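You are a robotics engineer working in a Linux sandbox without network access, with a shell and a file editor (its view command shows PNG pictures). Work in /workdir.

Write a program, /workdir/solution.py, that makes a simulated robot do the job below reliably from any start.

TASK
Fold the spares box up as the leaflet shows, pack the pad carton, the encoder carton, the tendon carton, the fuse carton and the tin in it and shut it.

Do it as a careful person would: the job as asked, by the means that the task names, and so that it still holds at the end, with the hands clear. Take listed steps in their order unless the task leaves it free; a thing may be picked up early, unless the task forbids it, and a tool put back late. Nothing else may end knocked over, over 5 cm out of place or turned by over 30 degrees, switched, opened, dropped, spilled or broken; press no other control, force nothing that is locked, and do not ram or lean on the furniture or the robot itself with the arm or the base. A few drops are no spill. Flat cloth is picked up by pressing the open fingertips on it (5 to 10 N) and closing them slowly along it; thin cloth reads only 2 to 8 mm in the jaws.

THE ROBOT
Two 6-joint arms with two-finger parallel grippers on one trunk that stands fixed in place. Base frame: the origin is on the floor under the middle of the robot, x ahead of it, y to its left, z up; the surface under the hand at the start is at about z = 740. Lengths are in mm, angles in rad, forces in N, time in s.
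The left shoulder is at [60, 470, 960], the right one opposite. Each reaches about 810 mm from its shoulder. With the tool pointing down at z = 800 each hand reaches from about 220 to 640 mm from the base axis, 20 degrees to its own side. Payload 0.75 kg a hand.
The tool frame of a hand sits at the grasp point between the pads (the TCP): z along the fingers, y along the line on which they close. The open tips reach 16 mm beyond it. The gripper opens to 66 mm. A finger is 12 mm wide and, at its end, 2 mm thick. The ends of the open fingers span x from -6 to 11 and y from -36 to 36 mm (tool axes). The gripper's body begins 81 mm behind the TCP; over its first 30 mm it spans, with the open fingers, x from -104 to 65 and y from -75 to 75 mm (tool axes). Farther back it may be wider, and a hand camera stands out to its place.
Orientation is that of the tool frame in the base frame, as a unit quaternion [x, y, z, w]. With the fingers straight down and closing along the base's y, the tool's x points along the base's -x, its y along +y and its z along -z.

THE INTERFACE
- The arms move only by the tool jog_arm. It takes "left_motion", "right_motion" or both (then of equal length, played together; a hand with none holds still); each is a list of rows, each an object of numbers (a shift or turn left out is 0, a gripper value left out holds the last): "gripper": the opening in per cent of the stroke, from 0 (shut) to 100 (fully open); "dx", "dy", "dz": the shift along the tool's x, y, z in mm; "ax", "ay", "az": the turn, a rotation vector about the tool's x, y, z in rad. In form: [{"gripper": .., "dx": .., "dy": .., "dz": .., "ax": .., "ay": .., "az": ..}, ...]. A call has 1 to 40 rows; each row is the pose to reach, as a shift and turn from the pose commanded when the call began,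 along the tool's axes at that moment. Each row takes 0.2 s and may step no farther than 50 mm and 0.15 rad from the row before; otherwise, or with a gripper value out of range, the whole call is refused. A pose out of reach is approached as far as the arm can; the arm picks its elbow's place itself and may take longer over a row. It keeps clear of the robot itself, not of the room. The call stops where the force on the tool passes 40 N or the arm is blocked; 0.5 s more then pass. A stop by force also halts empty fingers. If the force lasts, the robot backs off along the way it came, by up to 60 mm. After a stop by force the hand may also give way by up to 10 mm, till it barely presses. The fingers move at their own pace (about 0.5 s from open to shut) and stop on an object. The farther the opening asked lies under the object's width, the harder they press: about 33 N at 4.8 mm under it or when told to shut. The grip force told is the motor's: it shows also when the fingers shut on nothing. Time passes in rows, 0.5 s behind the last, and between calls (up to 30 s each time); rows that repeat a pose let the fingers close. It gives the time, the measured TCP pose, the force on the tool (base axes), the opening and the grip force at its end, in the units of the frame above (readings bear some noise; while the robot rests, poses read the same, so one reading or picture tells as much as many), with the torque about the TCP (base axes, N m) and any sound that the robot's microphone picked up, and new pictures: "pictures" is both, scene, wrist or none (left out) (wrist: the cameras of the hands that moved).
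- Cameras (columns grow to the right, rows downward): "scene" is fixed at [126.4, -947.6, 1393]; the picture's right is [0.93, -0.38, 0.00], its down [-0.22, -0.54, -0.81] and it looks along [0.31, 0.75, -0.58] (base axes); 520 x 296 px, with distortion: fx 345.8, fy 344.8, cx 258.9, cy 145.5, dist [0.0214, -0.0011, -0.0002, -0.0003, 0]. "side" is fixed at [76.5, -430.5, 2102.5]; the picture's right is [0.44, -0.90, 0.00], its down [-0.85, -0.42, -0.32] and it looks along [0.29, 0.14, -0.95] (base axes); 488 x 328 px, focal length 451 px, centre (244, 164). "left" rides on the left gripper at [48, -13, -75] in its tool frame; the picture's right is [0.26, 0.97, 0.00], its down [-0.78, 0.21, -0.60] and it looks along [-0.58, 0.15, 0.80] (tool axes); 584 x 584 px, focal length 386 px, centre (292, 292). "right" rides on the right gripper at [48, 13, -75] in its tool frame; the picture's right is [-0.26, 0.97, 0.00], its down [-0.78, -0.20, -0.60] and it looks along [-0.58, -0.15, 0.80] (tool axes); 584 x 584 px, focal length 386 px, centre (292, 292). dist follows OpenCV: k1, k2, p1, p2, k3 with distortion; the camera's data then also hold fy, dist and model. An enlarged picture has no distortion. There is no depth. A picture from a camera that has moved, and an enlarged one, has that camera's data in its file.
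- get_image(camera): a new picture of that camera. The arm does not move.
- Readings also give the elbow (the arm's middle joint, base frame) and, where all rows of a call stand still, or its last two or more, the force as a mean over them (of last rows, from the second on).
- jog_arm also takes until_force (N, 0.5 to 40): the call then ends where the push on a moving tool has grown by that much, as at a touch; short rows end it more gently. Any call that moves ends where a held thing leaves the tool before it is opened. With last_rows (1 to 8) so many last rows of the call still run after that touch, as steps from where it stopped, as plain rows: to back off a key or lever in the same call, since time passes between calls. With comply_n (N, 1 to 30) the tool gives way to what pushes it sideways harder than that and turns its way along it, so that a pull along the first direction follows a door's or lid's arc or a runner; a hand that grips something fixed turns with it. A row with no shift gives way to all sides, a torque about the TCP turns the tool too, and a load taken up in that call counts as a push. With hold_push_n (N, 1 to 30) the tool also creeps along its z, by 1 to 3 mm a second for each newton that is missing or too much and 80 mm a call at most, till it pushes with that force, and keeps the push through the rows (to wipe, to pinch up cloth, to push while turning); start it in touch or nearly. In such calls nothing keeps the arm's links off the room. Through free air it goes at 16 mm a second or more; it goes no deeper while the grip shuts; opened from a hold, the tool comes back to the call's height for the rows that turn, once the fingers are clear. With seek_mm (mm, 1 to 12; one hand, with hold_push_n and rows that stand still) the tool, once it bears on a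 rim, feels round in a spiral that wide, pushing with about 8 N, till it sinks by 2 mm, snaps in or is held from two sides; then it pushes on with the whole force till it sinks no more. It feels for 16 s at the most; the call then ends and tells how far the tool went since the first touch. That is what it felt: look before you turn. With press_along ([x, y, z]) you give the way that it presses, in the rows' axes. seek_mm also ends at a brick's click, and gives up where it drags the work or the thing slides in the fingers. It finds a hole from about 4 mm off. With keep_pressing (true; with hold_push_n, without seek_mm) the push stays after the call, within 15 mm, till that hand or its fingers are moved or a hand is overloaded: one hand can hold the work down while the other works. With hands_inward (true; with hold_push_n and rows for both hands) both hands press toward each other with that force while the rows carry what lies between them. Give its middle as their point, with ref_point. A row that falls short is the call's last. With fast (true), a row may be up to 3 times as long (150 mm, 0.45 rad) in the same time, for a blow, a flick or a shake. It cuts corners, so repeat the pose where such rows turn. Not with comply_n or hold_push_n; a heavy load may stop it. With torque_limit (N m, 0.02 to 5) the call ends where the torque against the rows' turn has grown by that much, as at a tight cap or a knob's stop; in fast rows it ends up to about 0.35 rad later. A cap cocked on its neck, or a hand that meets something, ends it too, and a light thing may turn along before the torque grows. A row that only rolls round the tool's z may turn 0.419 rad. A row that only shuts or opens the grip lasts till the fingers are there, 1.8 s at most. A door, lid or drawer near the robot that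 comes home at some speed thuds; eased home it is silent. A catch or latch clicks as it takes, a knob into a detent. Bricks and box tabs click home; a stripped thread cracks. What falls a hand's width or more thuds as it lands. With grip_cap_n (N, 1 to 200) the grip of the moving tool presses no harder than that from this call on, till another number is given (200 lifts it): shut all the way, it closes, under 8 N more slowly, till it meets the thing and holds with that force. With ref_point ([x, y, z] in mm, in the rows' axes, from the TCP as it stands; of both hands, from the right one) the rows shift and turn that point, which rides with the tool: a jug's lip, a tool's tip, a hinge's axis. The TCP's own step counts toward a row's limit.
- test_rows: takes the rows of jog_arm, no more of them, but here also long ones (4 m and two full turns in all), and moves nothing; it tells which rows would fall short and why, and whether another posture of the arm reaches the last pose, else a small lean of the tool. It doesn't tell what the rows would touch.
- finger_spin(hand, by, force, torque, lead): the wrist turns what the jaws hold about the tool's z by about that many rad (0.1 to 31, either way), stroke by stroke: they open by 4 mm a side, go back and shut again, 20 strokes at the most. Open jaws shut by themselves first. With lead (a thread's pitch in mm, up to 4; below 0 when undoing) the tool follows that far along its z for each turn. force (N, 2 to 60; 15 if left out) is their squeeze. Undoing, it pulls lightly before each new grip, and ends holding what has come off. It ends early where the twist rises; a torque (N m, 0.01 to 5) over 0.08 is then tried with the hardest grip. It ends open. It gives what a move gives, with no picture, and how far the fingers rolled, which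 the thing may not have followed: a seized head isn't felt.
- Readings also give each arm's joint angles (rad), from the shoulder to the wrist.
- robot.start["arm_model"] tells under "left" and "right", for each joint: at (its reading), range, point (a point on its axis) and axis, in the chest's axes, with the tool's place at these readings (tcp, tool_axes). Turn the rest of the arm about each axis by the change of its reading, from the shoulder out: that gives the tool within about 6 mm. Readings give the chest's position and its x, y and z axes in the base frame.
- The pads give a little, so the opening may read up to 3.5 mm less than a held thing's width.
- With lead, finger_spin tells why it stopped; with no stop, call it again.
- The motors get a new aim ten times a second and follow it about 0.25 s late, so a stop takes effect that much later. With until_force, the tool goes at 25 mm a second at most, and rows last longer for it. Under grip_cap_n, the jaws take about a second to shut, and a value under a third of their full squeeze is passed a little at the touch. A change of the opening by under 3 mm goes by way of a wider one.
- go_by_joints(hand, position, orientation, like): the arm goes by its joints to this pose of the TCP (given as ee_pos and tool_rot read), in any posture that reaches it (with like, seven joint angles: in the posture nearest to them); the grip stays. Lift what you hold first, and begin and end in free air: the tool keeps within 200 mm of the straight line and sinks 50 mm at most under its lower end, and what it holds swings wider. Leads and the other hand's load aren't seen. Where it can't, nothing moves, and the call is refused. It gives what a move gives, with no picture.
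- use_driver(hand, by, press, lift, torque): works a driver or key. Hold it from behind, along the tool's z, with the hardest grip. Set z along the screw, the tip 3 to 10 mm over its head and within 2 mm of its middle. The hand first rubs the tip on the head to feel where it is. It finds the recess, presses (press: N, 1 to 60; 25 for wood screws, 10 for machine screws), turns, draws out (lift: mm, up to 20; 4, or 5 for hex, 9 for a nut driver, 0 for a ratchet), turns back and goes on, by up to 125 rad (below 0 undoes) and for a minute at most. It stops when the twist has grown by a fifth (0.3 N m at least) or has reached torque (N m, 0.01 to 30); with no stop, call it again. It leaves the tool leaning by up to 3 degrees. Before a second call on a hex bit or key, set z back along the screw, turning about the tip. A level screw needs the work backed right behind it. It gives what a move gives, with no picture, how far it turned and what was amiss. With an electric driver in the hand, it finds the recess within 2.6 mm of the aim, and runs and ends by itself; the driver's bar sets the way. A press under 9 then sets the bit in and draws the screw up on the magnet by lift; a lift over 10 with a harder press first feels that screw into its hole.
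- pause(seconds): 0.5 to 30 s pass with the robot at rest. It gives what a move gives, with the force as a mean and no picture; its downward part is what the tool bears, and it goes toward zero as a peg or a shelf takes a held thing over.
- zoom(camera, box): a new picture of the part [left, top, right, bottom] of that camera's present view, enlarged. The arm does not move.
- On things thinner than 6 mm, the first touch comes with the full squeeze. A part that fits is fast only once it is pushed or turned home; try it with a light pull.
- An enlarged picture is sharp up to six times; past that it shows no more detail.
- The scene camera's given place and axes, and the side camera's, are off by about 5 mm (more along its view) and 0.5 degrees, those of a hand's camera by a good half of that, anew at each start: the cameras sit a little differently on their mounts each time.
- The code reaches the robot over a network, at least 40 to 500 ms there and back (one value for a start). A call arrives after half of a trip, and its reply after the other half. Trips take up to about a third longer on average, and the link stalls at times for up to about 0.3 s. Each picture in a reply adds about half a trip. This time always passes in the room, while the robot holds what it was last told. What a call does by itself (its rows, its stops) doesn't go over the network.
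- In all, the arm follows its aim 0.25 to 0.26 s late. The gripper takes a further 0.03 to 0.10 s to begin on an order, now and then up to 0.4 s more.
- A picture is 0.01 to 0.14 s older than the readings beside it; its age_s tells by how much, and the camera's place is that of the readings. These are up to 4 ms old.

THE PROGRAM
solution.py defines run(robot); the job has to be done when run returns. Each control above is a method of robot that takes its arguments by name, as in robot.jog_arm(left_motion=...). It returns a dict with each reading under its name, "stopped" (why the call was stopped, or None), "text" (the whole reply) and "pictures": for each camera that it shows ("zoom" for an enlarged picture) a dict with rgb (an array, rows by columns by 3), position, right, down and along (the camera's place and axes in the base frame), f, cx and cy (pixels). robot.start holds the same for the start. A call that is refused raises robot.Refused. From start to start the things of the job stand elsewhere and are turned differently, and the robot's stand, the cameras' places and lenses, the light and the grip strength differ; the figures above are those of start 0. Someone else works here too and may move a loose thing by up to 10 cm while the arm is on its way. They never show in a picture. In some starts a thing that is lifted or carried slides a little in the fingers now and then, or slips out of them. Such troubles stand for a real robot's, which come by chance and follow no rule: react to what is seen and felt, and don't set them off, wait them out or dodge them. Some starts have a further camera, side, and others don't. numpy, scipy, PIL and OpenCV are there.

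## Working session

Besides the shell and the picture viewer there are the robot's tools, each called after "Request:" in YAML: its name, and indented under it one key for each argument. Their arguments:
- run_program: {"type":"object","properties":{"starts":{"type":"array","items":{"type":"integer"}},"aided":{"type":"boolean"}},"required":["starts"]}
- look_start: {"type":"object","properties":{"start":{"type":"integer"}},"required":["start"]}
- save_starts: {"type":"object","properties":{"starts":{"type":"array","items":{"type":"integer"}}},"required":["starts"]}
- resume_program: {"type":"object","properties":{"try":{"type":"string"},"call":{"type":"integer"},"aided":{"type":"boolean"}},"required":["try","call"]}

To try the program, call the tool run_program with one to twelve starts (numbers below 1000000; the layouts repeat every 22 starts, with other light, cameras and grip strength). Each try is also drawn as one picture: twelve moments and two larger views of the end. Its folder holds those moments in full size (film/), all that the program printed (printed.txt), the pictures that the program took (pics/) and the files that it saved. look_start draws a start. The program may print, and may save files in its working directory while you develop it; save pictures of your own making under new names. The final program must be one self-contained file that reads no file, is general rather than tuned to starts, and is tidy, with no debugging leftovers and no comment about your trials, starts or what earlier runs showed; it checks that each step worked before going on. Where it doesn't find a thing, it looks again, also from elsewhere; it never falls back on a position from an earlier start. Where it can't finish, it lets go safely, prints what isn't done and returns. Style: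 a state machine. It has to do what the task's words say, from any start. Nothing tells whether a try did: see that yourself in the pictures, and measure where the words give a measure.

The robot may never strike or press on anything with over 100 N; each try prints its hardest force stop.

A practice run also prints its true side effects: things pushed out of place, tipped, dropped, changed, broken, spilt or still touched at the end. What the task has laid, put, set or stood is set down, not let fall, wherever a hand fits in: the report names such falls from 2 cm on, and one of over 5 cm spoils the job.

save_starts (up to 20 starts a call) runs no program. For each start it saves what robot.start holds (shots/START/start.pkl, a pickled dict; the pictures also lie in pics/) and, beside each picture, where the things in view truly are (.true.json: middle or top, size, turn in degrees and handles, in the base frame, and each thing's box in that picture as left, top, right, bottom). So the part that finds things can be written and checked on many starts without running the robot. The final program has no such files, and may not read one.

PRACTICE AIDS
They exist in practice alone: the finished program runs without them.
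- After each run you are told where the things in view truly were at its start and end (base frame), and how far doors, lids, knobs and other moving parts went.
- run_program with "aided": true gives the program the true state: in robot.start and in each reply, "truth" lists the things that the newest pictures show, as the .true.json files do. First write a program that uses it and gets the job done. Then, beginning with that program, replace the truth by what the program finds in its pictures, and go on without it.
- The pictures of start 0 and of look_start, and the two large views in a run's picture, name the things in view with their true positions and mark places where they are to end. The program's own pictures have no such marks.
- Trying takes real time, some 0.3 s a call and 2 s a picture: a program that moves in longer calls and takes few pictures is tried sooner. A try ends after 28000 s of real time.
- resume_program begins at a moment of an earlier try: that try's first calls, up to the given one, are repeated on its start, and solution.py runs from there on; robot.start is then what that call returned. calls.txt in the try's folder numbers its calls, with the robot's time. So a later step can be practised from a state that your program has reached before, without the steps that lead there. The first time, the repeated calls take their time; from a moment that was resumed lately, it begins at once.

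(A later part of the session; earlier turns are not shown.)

View /workdir/out/scenes.png

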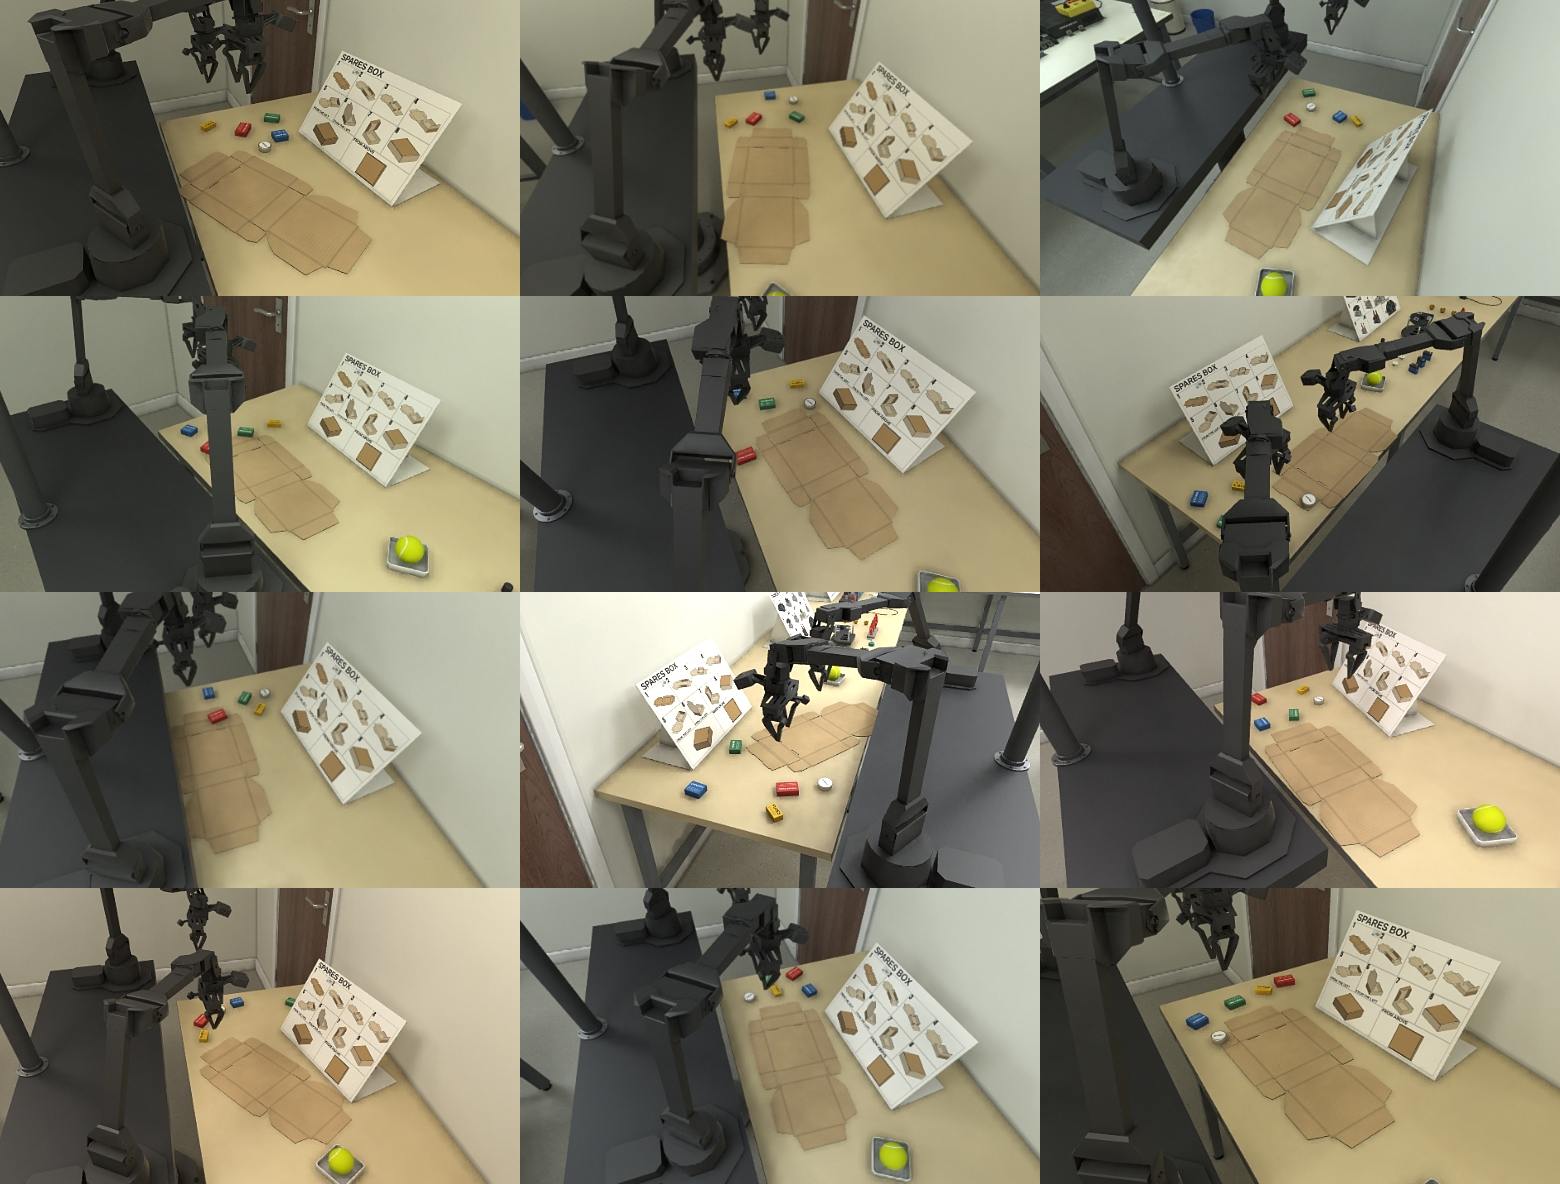

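View /workdir/out/sides.png

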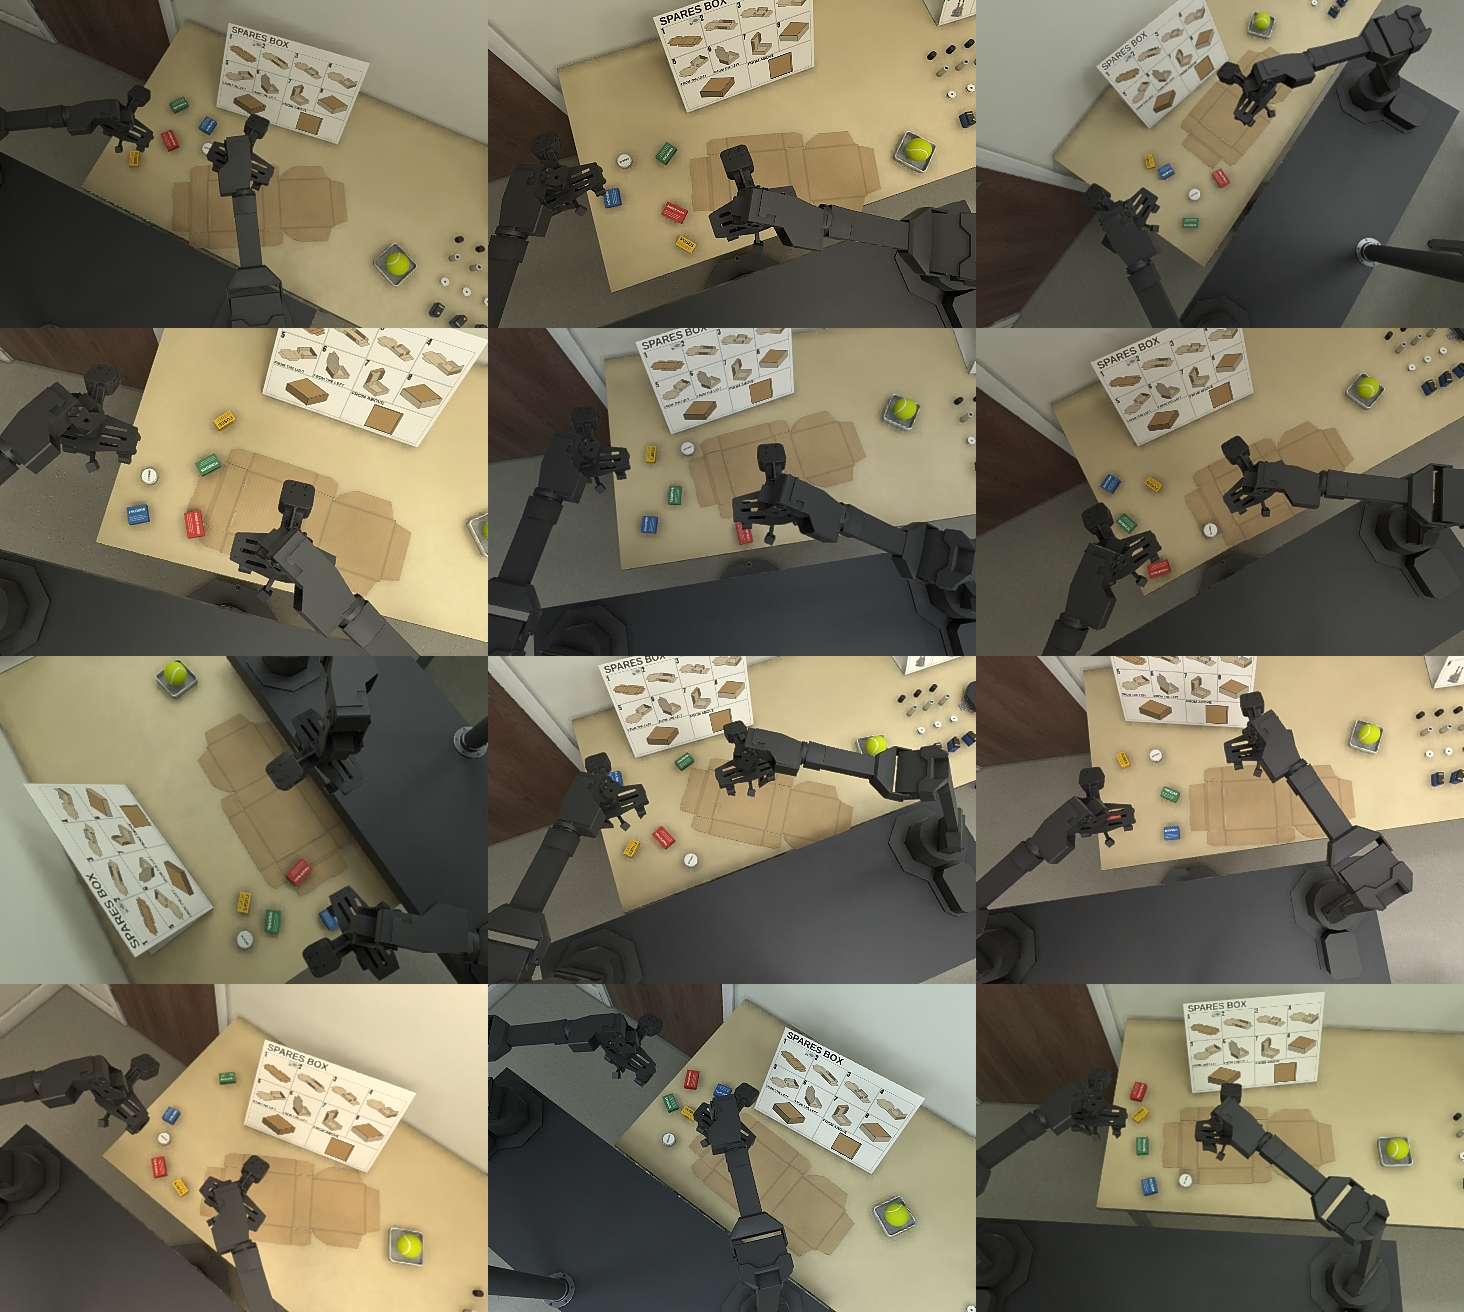

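```bash
cd /workdir; cat > solution.py <<'E'
import numpy as np, pickle
from PIL import Image
def run(robot):
    print(dir(robot))
    print(robot.start.keys())
    for t in robot.start.get('truth',[]): print(t)
    for box in ([230,290,584,584],[230,330,420,520],[390,290,584,484],[230,394,420,584],[394,394,584,584]):
        r=robot.zoom(camera='right',box=box)
        print(r['text'], {k:(v.shape if k=='rgb' else v) for k,v in r['pictures']['zoom'].items()})
    for box in ([310,45,470,205],[320,55,400,135],[385,80,465,160],[310,90,390,170],[350,120,430,200]):
        r=robot.zoom(camera='scene',box=box)
    for box in ([215,15,375,150],[220,30,300,110],[290,50,370,130],[150,140,370,260]):
        r=robot.zoom(camera='side',box=box)
        print(r['text'], {k:(v.shape if k=='rgb' else v) for k,v in r['pictures']['zoom'].items()})
E
```

```text
(no output)
```

Request:
run_program:
  starts: [0]
  aided: true

```text
start 0: the program ran to its end; ended at 6 s after 14 calls; force stops 0; side effects: none; picture: runs/003_start0/film.png
truly, at the start (base frame, mm): spares box middle [360.0, -265.0, 742.0], turned -152.0 degrees; pad carton middle [457.0, 20.0, 749.0], turned -128.0 degrees; spares box inside top [361.0, -267.0, 743.0], turned -152.0 degrees; encoder carton middle [557.0, -66.0, 750.0], turned 175.0 degrees; tendon carton middle [582.0, 55.0, 749.0], turned 145.0 degrees; fuse carton middle [351.0, 91.0, 749.0], turned -154.0 degrees; tin middle [485.0, -106.0, 749.0], turned 98.0 degrees; spares box left front ear middle [403.0, -116.0, 742.0], turned to -0.0 degrees (shut 90.0, open 0.0); spares box inner wall middle [281.0, -115.0, 742.0], turned to 0.0 degrees (shut 90.0, open 0.0); spares box wall top middle [295.0, -140.0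, 742.0], turned to -0.0 degrees (shut 90.0, open 0.0); spares box front wall middle [308.0, -166.0, 742.0], turned to -0.0 degrees (shut 90.0, open 0.0); spares box right side middle [265.0, -315.0, 742.0], turned to -0.0 degrees (shut 90.0, open 0.0); spares box back wall middle [412.0, -364.0, 742.0], turned to -0.1 degrees (shut 90.0, open 0.0); spares box left side middle [455.0, -215.0, 742.0], turned to -0.0 degrees (shut 90.0, open 0.0); spares box right back ear middle [317.0, -414.0, 742.0], turned to -0.0 degrees (shut 90.0, open 0.0); spares box right front ear middle [213.0, -215.0, 742.0], turned to -0.0 degrees (shut 90.0, open 0.0)
truly, at the end (base frame, mm): spares box middle [360.0, -265.0, 742.0], turned -152.0 degrees; pad carton middle [457.0, 20.0, 749.0], turned -128.0 degrees; spares box inside top [361.0, -267.0, 743.0], turned -152.0 degrees; encoder carton middle [557.0, -66.0, 750.0], turned 175.0 degrees; tendon carton middle [582.0, 55.0, 749.0], turned 145.0 degrees; fuse carton middle [351.0, 91.0, 749.0], turned -154.0 degrees; tin middle [485.0, -106.0, 749.0], turned 98.0 degrees; spares box left front ear middle [403.0, -116.0, 742.0], turned to -0.0 degrees (shut 90.0, open 0.0); spares box inner wall middle [281.0, -115.0, 742.0], turned to 0.0 degrees (shut 90.0, open 0.0); spares box wall top middle [295.0, -140.0, 742.0], turned to -0.0 degrees (shut 90.0, open 0.0); spares box front wall middle [308.0, -166.0, 742.0], turned to -0.0 degrees (shut 90.0, open 0.0); spares box right side middle [265.0, -315.0, 742.0], turned to -0.0 degrees (shut 90.0, open 0.0); spares box back wall middle [412.0, -364.0, 742.0], turned to -0.1 degrees (shut 90.0, open 0.0); spares box left side middle [455.0, -215.0, 742.0], turned to -0.0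 degrees (shut 90.0, open 0.0); spares box right back ear middle [317.0, -414.0, 742.0], turned to -0.0 degrees (shut 90.0, open 0.0); spares box right front ear middle [213.0, -215.0, 742.0], turned to -0.0 degrees (shut 90.0, open 0.0)
truly, parts that move: spares box left front ear turns from 90 (shut) to 0 (open) degrees: -0 at the start, -0 to -0 on the way, -0 at the end; spares box inner wall turns from 90 (shut) to 0 (open) degrees: 0 at the start, 0 to 0 on the way, 0 at the end; spares box wall top turns from 90 (shut) to 0 (open) degrees: -0 at the start, -0 to -0 on the way, -0 at the end; spares box front wall turns from 90 (shut) to 0 (open) degrees: -0 at the start, -0 to -0 on the way, -0 at the end; spares box right side turns from 90 (shut) to 0 (open) degrees: -0 at the start, -0 to -0 on the way, -0 at the end; spares box back wall turns from 90 (shut) to 0 (open) degrees: -0.1 at the start, -0.1 to -0.1 on the way, -0.1 at the end; spares box left side turns from 90 (shut) to 0 (open) degrees: -0 at the start, -0 to -0 on the way, -0 at the end; spares box right back ear turns from 90 (shut) to 0 (open) degrees: -0 at the start, -0 to -0 on the way, -0 at the end
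': 637.4, 'cx': 102.3, 'cy': 102.3, 'age_s': 0.035, 'rgb': (584, 584, 3)}
3.07 times; it has an f, cx and cy of its own {'position': array([ 307.4, -272.7, 1152.6]), 'right': array([ 0.2527,  0.9675, -0.0105]), 'down': array([ 0.7849, -0.1986,  0.5871]), 'along': array([ 0.5659, -0.1566, -0.8095]), 'f': 1187.5, 'cx': 190.6, 'cy': -116.8, 'age_s': 0.057, 'rgb': (584, 584, 3)}
3.01 times; it has an f, cx and cy of its own {'position': array([ 307.4, -272.7, 1152.6]), 'right': array([ 0.2527,  0.9675, -0.0105]), 'down': array([ 0.7849, -0.1986,  0.5871]), 'along': array([ 0.5659, -0.1566, -0.8095]), 'f': 1163.0, 'cx': -295.0, 'cy': 6.0, 'age_s': 0.057, 'rgb': (584, 584, 3)}
3.07 times; it has an f, cx and cy of its own {'position': array([ 307.4, -272.7, 1152.6]), 'right': array([ 0.2527,  0.9675, -0.0105]), 'down': array([ 0.7849, -0.1986,  0.5871]), 'along': array([ 0.5658, -0.1566, -0.8095]), 'f': 1187.5, 'cx': 190.6, 'cy': -313.5, 'age_s': 0.046, 'rgb': (584, 584, 3)}
3.07 times; it has an f, cx and cy of its own {'position': array([ 307.4, -272.7, 1152.6]), 'right': array([ 0.2527,  0.9675, -0.0105]), 'down': array([ 0.7849, -0.1987,  0.587 ]), 'along': array([ 0.5658, -0.1565, -0.8095]), 'f': 1187.5, 'cx': -313.5, 'cy': -313.5, 'age_s': 0.055, 'rgb': (584, 584, 3)}
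2.43 times; it has an f, cx and cy of its own {'position': array([  76.5, -430.5, 2102.5]), 'right': array([ 0.4402, -0.8979,  0.    ]), 'down': array([-0.8509, -0.4171, -0.3193]), 'along': array([ 0.2867,  0.1406, -0.9476]), 'f': 1094.8, 'cx': 120.1, 'cy': 362.0, 'age_s': 0.069, 'rgb': (328, 488, 3)}
4.10 times; it has an f, cx and cy of its own {'position': array([  76.5, -430.5, 2102.5]), 'right': array([ 0.4402, -0.8979,  0.    ]), 'down': array([-0.8509, -0.4171, -0.3193]), 'along': array([ 0.2867,  0.1406, -0.9476]), 'f': 1847.4, 'cx': 178.4, 'cy': 549.4, 'age_s': 0.069, 'rgb': (328, 488, 3)}
4.10 times; it has an f, cx and cy of its own {'position': array([  76.5, -430.5, 2102.5]), 'right': array([ 0.4402, -0.8979,  0.    ]), 'down': array([-0.8509, -0.4171, -0.3193]), 'along': array([ 0.2867,  0.1406, -0.9476]), 'f': 1847.4, 'cx': -108.6, 'cy': 467.4, 'age_s': 0.078, 'rgb': (328, 488, 3)}
2.22 times; it has an f, cx and cy of its own {'position': array([  76.5, -430.5, 2102.5]), 'right': array([ 0.4402, -0.8979,  0.    ]), 'down': array([-0.8509, -0.4171, -0.3193]), 'along': array([ 0.2867,  0.1406, -0.9476]), 'f': 999.5, 'cx': 208.5, 'cy': 84.1, 'age_s': 0.067, 'rgb': (328, 488, 3)}
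```

```bash
cd /workdir; ls -R runs/003_start0; head -c 3000 runs/003_start0/printed.txt; cat runs/003_start0/calls.txt
```

```text
runs/003_start0:
calls.txt
film
film.png
pics
printed.txt
solution.py

runs/003_start0/film:
00_0s.png
01_0s.png
02_0s.png
03_5s.png
04_5s.png
05_5s.png
06_5s.png
07_5s.png
08_5s.png
09_6s.png
10_6s.png
11_6s.png

runs/003_start0/pics:
000_left.json
000_left.png
000_right.json
000_right.png
000_scene.json
000_scene.png
000_side.json
000_side.png
001_zoom.json
001_zoom.png
002_zoom.json
002_zoom.png
003_zoom.json
003_zoom.png
004_zoom.json
004_zoom.png
005_zoom.json
005_zoom.png
006_zoom.json
006_zoom.png
007_zoom.json
007_zoom.png
008_zoom.json
008_zoom.png
009_zoom.json
009_zoom.png
010_zoom.json
010_zoom.png
011_zoom.json
011_zoom.png
012_zoom.json
012_zoom.png
013_zoom.json
013_zoom.png
014_zoom.json
014_zoom.png
['Refused', '__class__', '__delattr__', '__dict__', '__dir__', '__doc__', '__eq__', '__firstlineno__', '__format__', '__ge__', '__getattr__', '__getattribute__', '__getstate__', '__gt__', '__hash__', '__init__', '__init_subclass__', '__le__', '__lt__', '__module__', '__ne__', '__new__', '__reduce__', '__reduce_ex__', '__repr__', '__setattr__', '__sizeof__', '__static_attributes__', '__str__', '__subclasshook__', '__weakref__', '_answer', '_n', 'start']
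dict_keys(['stopped', 'text', 'time_s', 'left_ee_pos', 'left_tool_rot', 'left_contact_force', 'left_ft_torque', 'left_grip_width', 'left_grasp_force', 'left_joint angles', 'left_elbow', 'right_ee_pos', 'right_tool_rot', 'right_contact_force', 'right_ft_torque', 'right_grip_width', 'right_grasp_force', 'right_joint angles', 'right_elbow', 'chest position', 'chest axes', 'truth', 'pictures', 'arm_model'])
{'name': 'spares box', 'centre': [360.0, -265.0, 742.0], 'size': [163.0, 173.0, 3.0], 'yaw': -152.0, 'tilt': 0, 'foot_top_z': [740.0, 743.0]}
{'name': 'pad carton', 'centre': [457.0, 20.0, 749.0], 'size': [62.0, 40.0, 19.0], 'yaw': -128.0, 'tilt': 0, 'foot_top_z': [740.0, 759.0]}
{'name': 'spares box inside', 'top': [361.0, -267.0, 743.0], 'size': [136.0, 136.0], 'yaw': -152.0}
{'name': 'encoder carton', 'centre': [557.0, -66.0, 750.0], 'size': [48.0, 42.0, 20.0], 'yaw': 175.0, 'tilt': 0, 'foot_top_z': [740.0, 760.0]}
{'name': 'tendon carton', 'centre': [582.0, 55.0, 749.0], 'size': [55.0, 36.0, 18.0], 'yaw': 145.0, 'tilt': 0, 'foot_top_z': [740.0, 758.0]}
{'name': 'fuse carton', 'centre': [351.0, 91.0, 749.0], 'size': [50.0, 28.0, 18.0], 'yaw': -154.0, 'tilt': 0, 'foot_top_z': [740.0, 758.0]}
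{'name': 'tin', 'centre': [485.0, -106.0, 749.0], 'size': [43.0, 43.0, 18.0], 'yaw': 98.0, 'tilt': 0, 'foot_top_z': [740.0, 758.0]}
{'name': 'spares box left front ear', 'centre': [403.0, -116.0, 742.0], 'handles': [[383.0, -100.0, 742.0]], 'moves': 'turns', 'axis': [0.89, 0.46, 0.0], 'pivot': [417.0, -141.0, 742.0], 'now': -0.0, 'shut_open': [90.0, 0.0]}
{'name': 'spares box inner wall', 'centre': [281.0, -115.0, 742.0], 'handles': [[273.0, -100.0, 742.0]], 'moves': 'turns', 'axis': [0.89, 0.46, 0.0], 'pivot': [293.0, -137.0, 742.0], 'now': 0.0, 'shut_open': [90.0, 0.0]}
{'name': 'spares box wall top', 'centre': [295.0, -140.0, 742.0], 'moves': 'turns', 'axis': [0.89, 0.46, 0.0], 'pivot': [296.0, -143.0, 742.0], 'now': -0.0, 'shut_open': [90.0, 0.0]}
{'name': 'spares box front wall', 'centre': [308.0, -166.0, 742.0], 'moves': 'turns', 'axis': [0.89, 0.46, 0.0], 'pivot': [320.0, -188.0, 742.0], 'now': -0.0, 'shut_open': [90.0, 0.0]}
{'name': 'spares box right side', 'centre': [265.0, -315.0, 742.0], 'moves': 'turns', 'axis': [-0.46, 0.89, 0.0], 'pivot': [288.0, -303.0, 742.0], 'now': -0.0, 'shut_open': [90.0, 0.0]}
{'name': 'spares box back wall', 'centre': [412.0, -364.0, 742.0], 'moves': 'turns', 'axis': [-0.89, -0.46, 0.0], 'pivot': [400.0, -342.0, 742.0], 'now': -0.1, 'shut_open': [90.0, 0.0]}
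{'name': 'sp1 0.2 s zoom
2 0.6 s zoom
3 1.0 s zoom
4 1.4 s zoom
5 1.8 s zoom
6 2.2 s zoom
7 2.6 s zoom
8 3.0 s zoom
9 3.3 s zoom
10 3.7 s zoom
11 4.1 s zoom
12 4.5 s zoom
13 4.9 s zoom
14 5.3 s zoom
```

```bash
cd /workdir; python3 -c "
from PIL import Image
ims=[Image.open(f'runs/003_start0/pics/{i:03d}_zoom.png').rotate(180) for i in (3,2,5,4)]
W=Image.new('RGB',(584*2,584*2))
for i,m in enumerate(ims): W.paste(m,(584*(i%2),584*(i//2)))
W.save('out/a.png')
ims=[Image.open(f'runs/003_start0/pics/{i:03d}_zoom.png') for i in (6,7,8,9,11,12,13,14)]
W=Image.new('RGB',(520*3,330*3))
for i,m in enumerate(ims): W.paste(m,(520*(i%3),330*(i//3)))
W.save('out/b.png')
"
```

```text
(no output)
```

View /workdir/out/a.png

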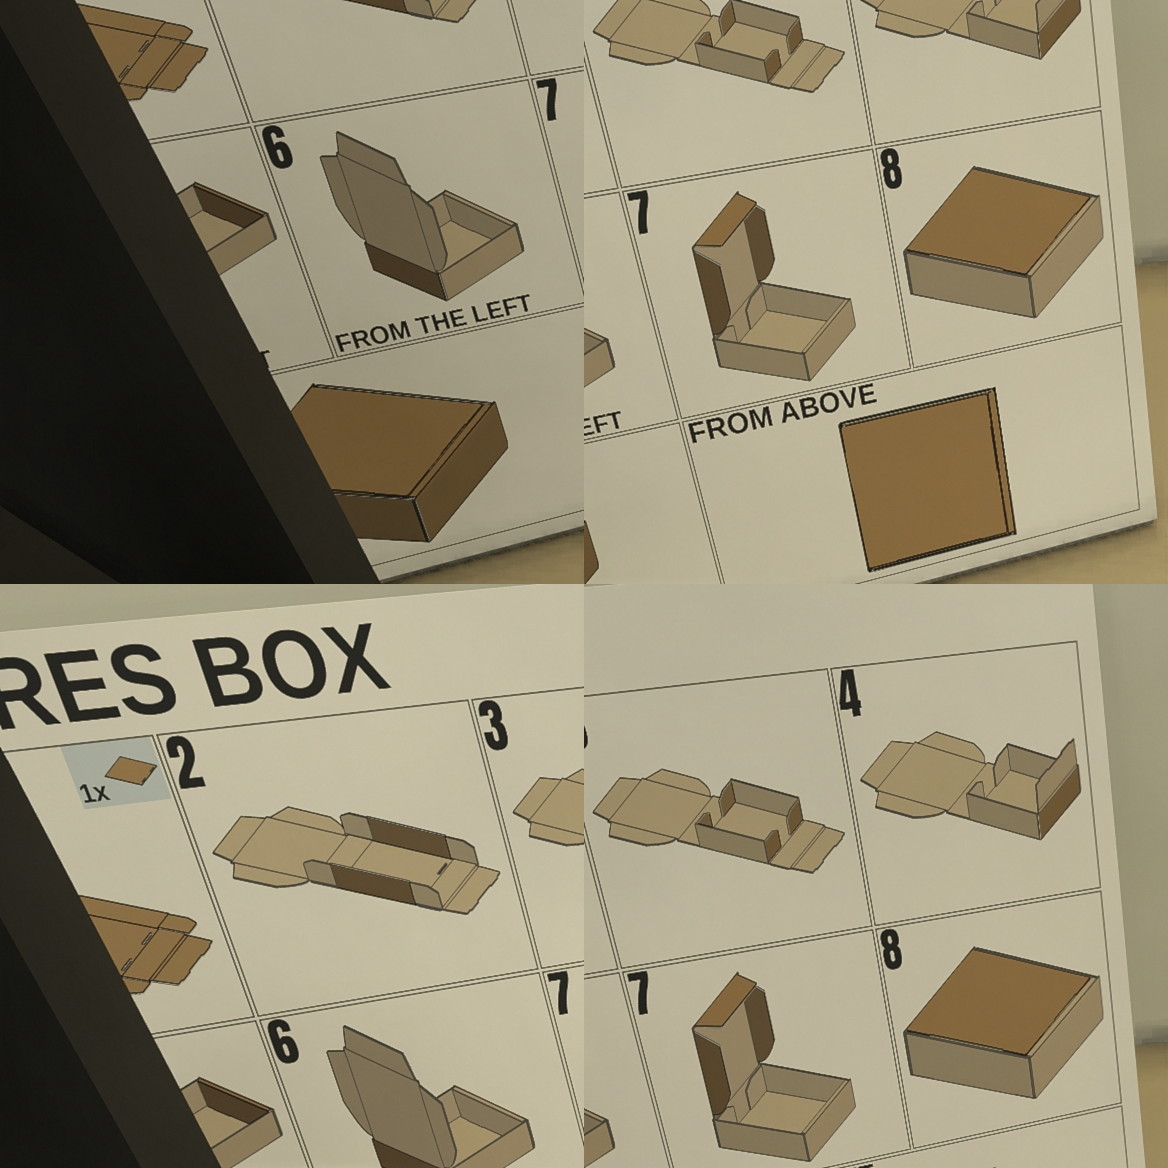

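View /workdir/out/b.png

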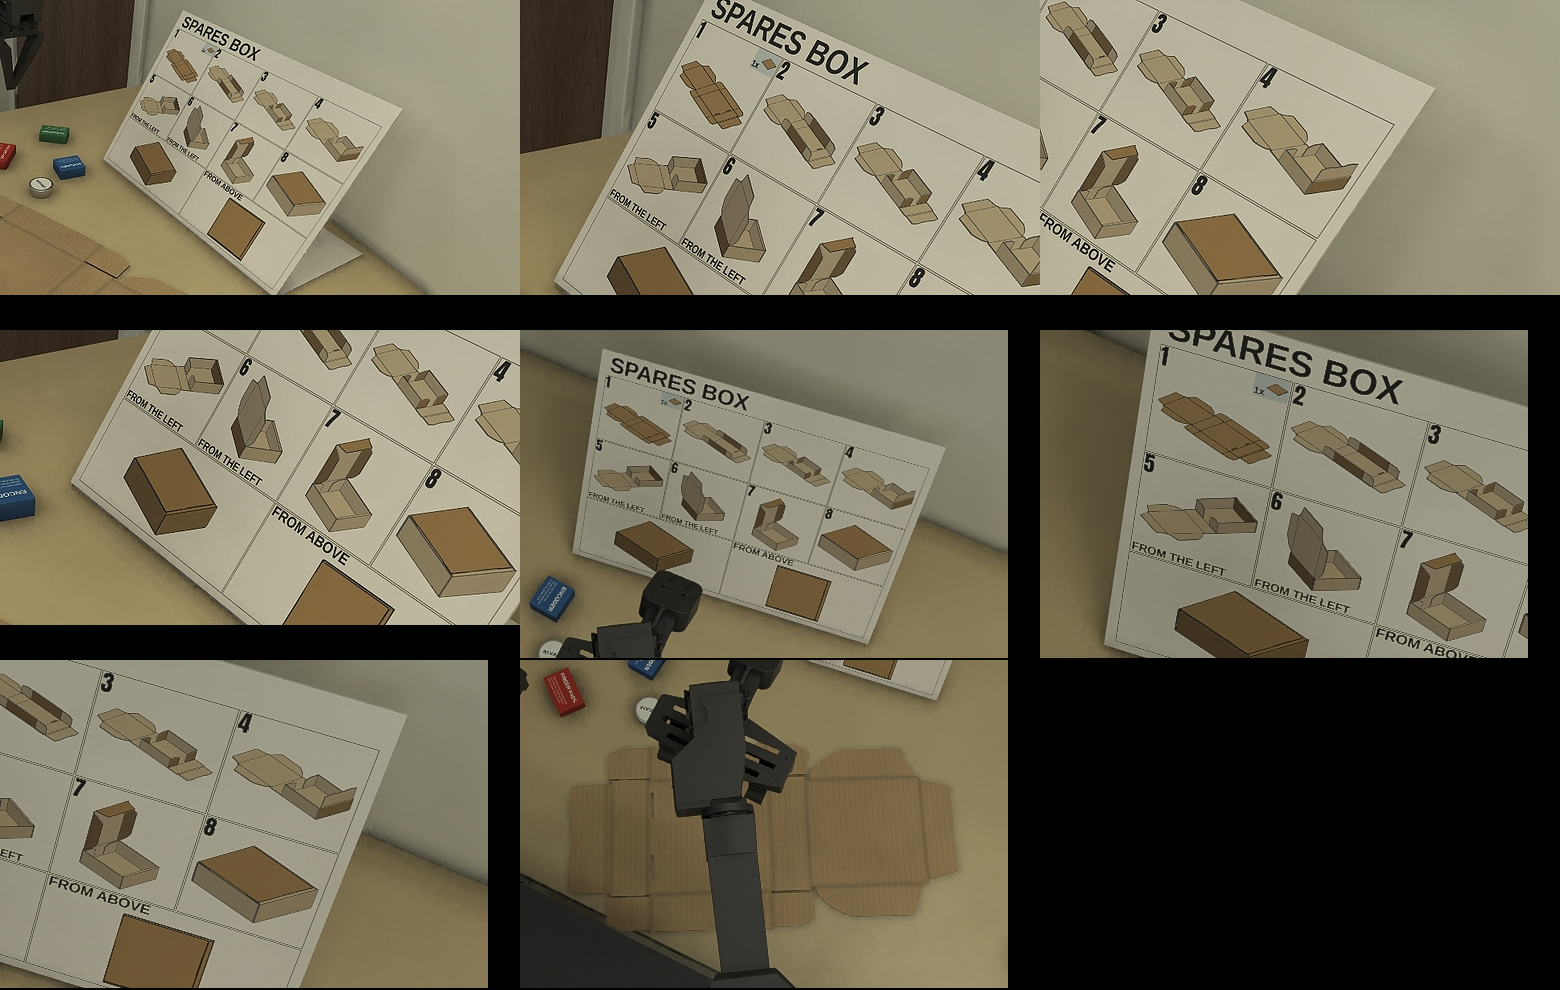

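```bash
cd /workdir; cat > tools/geo.py <<'E'
import json,pickle,glob,numpy as np
from collections import defaultdict
acc=defaultdict(list)
for s in list(range(22)):
    th={}
    for f in glob.glob(f'shots/{s}/pics/*.true.json'):
        for t in json.load(open(f))['things']: th[t['name']]=t
    b=th['spares box']; c=np.array(b['centre'][:2])
    fw=th['spares box front wall']; bw=th['spares box back wall']
    v=np.array(th['spares box inner wall']['handles'][0][:2])-np.array(bw['centre'][:2]); v/=np.linalg.norm(v)
    u=np.array([v[1],-v[0]])
    for n,t in th.items():
        if not n.startswith('spares'): continue
        for k in ('centre','pivot','top','handles'):
            if k in t:
                p=np.array(t[k]).reshape(-1,3)[0]
                acc[n,k].append([(p[:2]-c)@u,(p[:2]-c)@v,p[2]])
        if 'axis' in t: acc[n,'axis'].append([np.array(t['axis'][:2])@u,np.array(t['axis'][:2])@v,0])
for k in sorted(acc): print(k,len(acc[k]),np.round(np.mean(acc[k],0),2),np.round(np.std(acc[k],0),2))
E
python3 tools/geo.py; python3 -c "
from PIL import Image
ims=[Image.open(f'shots/{s}/pics/000_right.png') for s in (1,2,3,4,10,11)]
W=Image.new('RGB',(584*3,584*2))
for i,m in enumerate(ims): W.paste(m,(584*(i%3),584*(i//3)))
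W.save('out/a.png')
"
```

```text
Traceback (most recent call last):
  File "/workdir/tools/geo.py", line 10, in <module>
    v=np.array(th['spares box inner wall']['handles'][0][:2])-np.array(bw['centre'][:2]); v/=np.linalg.norm(v)
               ~~^^^^^^^^^^^^^^^^^^^^^^^^^
KeyError: 'spares box inner wall'
```

View /workdir/out/a.png

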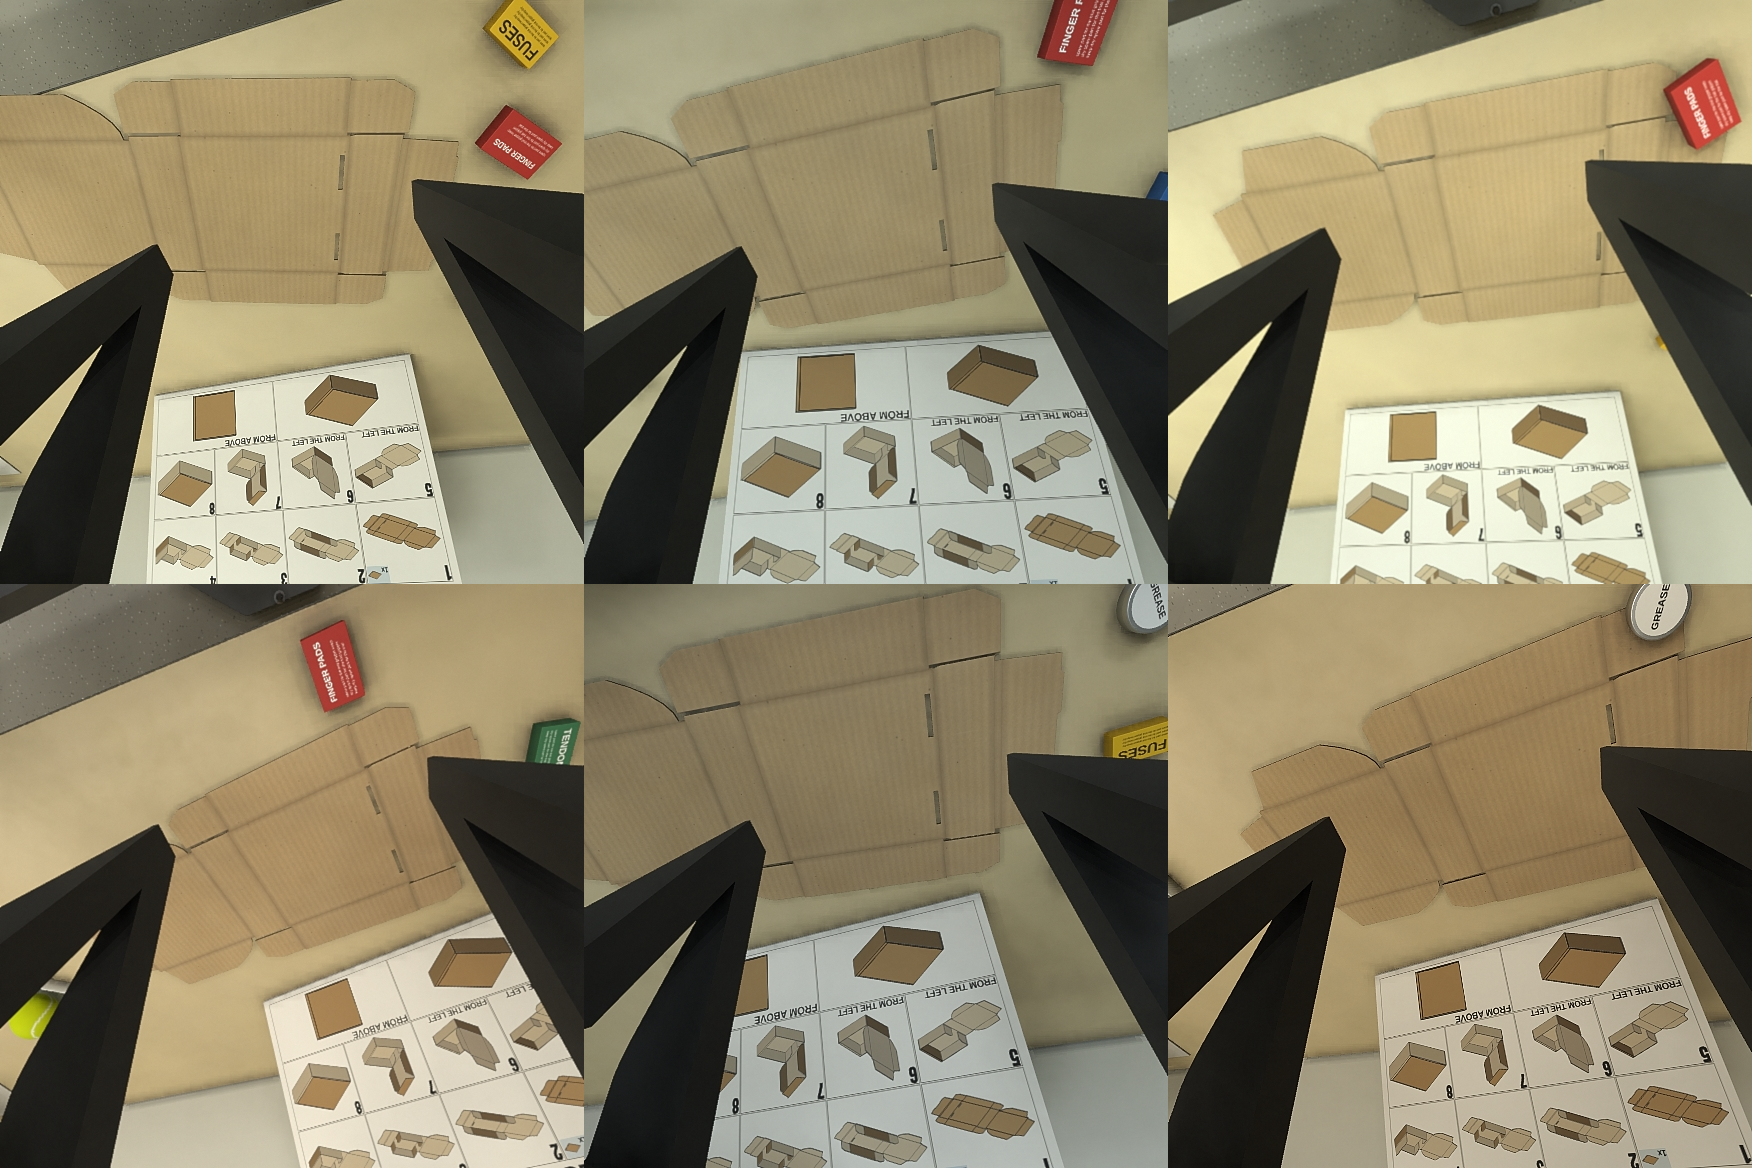

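```bash
cd /workdir; cat > tools/geo.py <<'E'
import json,pickle,glob,numpy as np
from collections import defaultdict
acc=defaultdict(list)
for s in list(range(22)):
    th={}
    for f in glob.glob(f'shots/{s}/pics/*.true.json'):
        for t in json.load(open(f))['things']: th[t['name']]=t
    b=th['spares box']; c=np.array(b['centre'][:2])
    a=np.radians(b['yaw']+180); u=np.array([np.cos(a),np.sin(a)]); v=np.array([-u[1],u[0]])
    for n,t in th.items():
        if not n.startswith('spares'): continue
        for k in ('centre','pivot','top','handles'):
            if k in t:
                p=np.array(t[k]).reshape(-1,3)[0]
                acc[n,k].append([(p[:2]-c)@u,(p[:2]-c)@v,p[2]])
        if 'axis' in t: acc[n,'axis'].append([np.array(t['axis'][:2])@u,np.array(t['axis'][:2])@v,0])
for k in sorted(acc): print(k,len(acc[k]),np.round(np.mean(acc[k],0),2),np.round(np.std(acc[k],0),2))
E
python3 tools/geo.py
cat > tools/rect.py <<'E'
import json,pickle,glob,numpy as np,cv2
def truth(s):
    th={}
    for f in glob.glob(f'/workdir/shots/{s}/pics/*.true.json'):
        for t in json.load(open(f))['things']: th[t['name']]=t
    return th
def proj(p,P):
    d=P-p['position']; z=d@p['along']; x=d@p['right']/z; y=d@p['down']/z
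    if 'dist' in p:
        k1,k2,p1,p2,k3=p['dist']; r=x*x+y*y; g=1+k1*r+k2*r*r+k3*r**3
        x,y=x*g+2*p1*x*y+p2*(r+2*x*x), y*g+p1*(r+2*y*y)+2*p2*x*y
    return np.stack([p['cx']+p['f']*x,p['cy']+p.get('fy',p['f'])*y],-1)
if __name__=='__main__':
    outs=[]
    for s in (1,2,3,4,10,16):
        st=pickle.load(open(f'shots/{s}/start.pkl','rb')); b=truth(s)['spares box']
        c=np.array(b['centre'][:2]); a=np.radians(b['yaw']+180); u=np.array([np.cos(a),np.sin(a)]); v=np.array([-u[1],u[0]])
        V,U=np.meshgrid(np.arange(230,-390,-0.75),np.arange(160,-160,-0.75))
        P=np.dstack([c[0]+U*u[0]+V*v[0],c[1]+U*u[1]+V*v[1],743+0*U])
        m=proj(st['pictures']['right'],P).astype(np.float32)-0.5
        outs.append(cv2.remap(st['pictures']['right']['rgb'],m,None,cv2.INTER_CUBIC))
    W=np.vstack([np.hstack(outs[i:i+2]) for i in (0,2,4)])
    cv2.imwrite('out/a.png',W[...,::-1])
E
python3 tools/rect.py
```

```text
('spares box', 'centre') 22 [  0.     0.   741.23] [0.   0.   0.42]
('spares box back wall', 'axis') 22 [-1.  0.  0.] [0.   0.01 0.  ]
('spares box back wall', 'centre') 22 [-1.0000e-01 -1.1237e+02  7.4118e+02] [0.66 0.38 0.39]
('spares box back wall', 'pivot') 22 [-1.8000e-01 -8.6730e+01  7.4118e+02] [0.57 0.38 0.39]
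('spares box front wall', 'axis') 21 [ 1. -0.  0.] [0.   0.01 0.  ]
('spares box front wall', 'centre') 21 [3.5000e-01 1.1223e+02 7.4114e+02] [0.69 0.3  0.35]
('spares box front wall', 'pivot') 21 [3.0000e-01 8.6550e+01 7.4124e+02] [0.61 0.43 0.43]
('spares box inner wall', 'axis') 21 [ 1. -0.  0.] [0.   0.01 0.  ]
('spares box inner wall', 'centre') 21 [4.5000e-01 1.6956e+02 7.4119e+02] [1.01 0.38 0.39]
('spares box inner wall', 'handles') 21 [4.6000e-01 1.8663e+02 7.4119e+02] [1.11 0.43 0.39]
('spares box inner wall', 'pivot') 21 [4.3000e-01 1.4432e+02 7.4114e+02] [0.78 0.36 0.35]
('spares box inside', 'top') 22 [ 7.00e-02 -1.82e+00  7.43e+02] [0.31 0.47 0.  ]
('spares box left back ear', 'axis') 7 [-1.  0.  0.] [0.   0.01 0.  ]
('spares box left back ear', 'centre') 7 [ 106.68 -112.15  741.14] [0.55 0.4  0.35]
('spares box left back ear', 'handles') 7 [  96.67 -133.9   741.14] [0.65 0.52 0.35]
('spares box left back ear', 'pivot') 7 [107.4  -83.51 741.14] [0.46 0.39 0.35]
('spares box left front ear', 'axis') 17 [ 1. -0.  0.] [0.   0.01 0.  ]
('spares box left front ear', 'centre') 17 [107.36 112.22 741.29] [0.58 0.62 0.46]
('spares box left front ear', 'handles') 17 [ 97.27 134.84 741.29] [0.79 0.67 0.46]
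('spares box left front ear', 'pivot') 17 [108.06  82.89 741.29] [0.63 0.73 0.46]
('spares box left side', 'axis') 17 [-0. -1.  0.] [0.01 0.   0.  ]
('spares box left side', 'centre') 17 [ 1.0710e+02 -3.4000e-01  7.4118e+02] [0.31 0.65 0.38]
('spares box left side', 'pivot') 17 [ 8.1510e+01 -4.1000e-01  7.4118e+02] [0.38 0.63 0.38]
('spares box lid', 'axis') 3 [-1. -0.  0.] [0.   0.01 0.  ]
('spares box lid', 'centre') 3 [ 5.4000e-01 -2.1939e+02  7.4100e+02] [1.27 0.38 0.  ]
('spares box lid', 'pivot') 3 [ 7.0000e-01 -1.3751e+02  7.4100e+02] [0.93 0.29 0.  ]
('spares box right back ear', 'axis') 19 [-1.  0.  0.] [0.   0.01 0.  ]
('spares box right back ear', 'centre') 19 [-107.09 -111.71  741.11] [0.62 0.75 0.31]
('spares box right back ear', 'handles') 19 [-102.86 -133.57  741.11] [0.76 0.64 0.31]
('spares box right back ear', 'pivot') 19 [-107.73  -82.98  741.11] [0.56 0.57 0.31]
('spares box right front ear', 'axis') 22 [ 1. -0.  0.] [0.   0.01 0.  ]
('spares box right front ear', 'centre') 22 [-106.62  112.78  741.18] [0.67 0.73 0.39]
('spares box right front ear', 'handles') 22 [-102.41  135.38  741.18] [0.94 0.61 0.39]
('spares box right front ear', 'pivot') 22 [-107.43   83.38  741.18] [0.63 0.72 0.39]
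('spares box right lid wing', 'axis') 6 [-0.  1.  0.] [0.01 0.   0.  ]
('spares box right lid wing', 'centre') 6 [ -96.19 -222.77  741.  ] [1.18 0.6  0.  ]
('spares box right lid wing', 'handles') 6 [-111.22 -234.6   741.  ] [1.23 0.87 0.  ]
('spares box right lid wing', 'pivot') 6 [ -76.38 -219.5   741.  ] [1.1  0.72 0.  ]
('spares box right side', 'axis') 22 [0. 1. 0.] [0.01 0.   0.  ]
('spares box right side', 'centre') 22 [-1.0708e+02  2.4000e-01  7.4118e+02] [0.34 0.62 0.39]
('spares box right side', 'pivot') 22 [-8.1270e+01  1.7000e-01  7.4123e+02] [0.26 0.56 0.42]
('spares box wall top', 'axis') 21 [ 1. -0.  0.] [0.   0.01 0.  ]
('spares box wall top', 'centre') 21 [3.0000e-01 1.4116e+02 7.4114e+02] [0.99 0.35 0.35]
('spares box wall top', 'pivot') 21 [4.3000e-01 1.3759e+02 7.4114e+02] [0.86 0.34 0.35]
```

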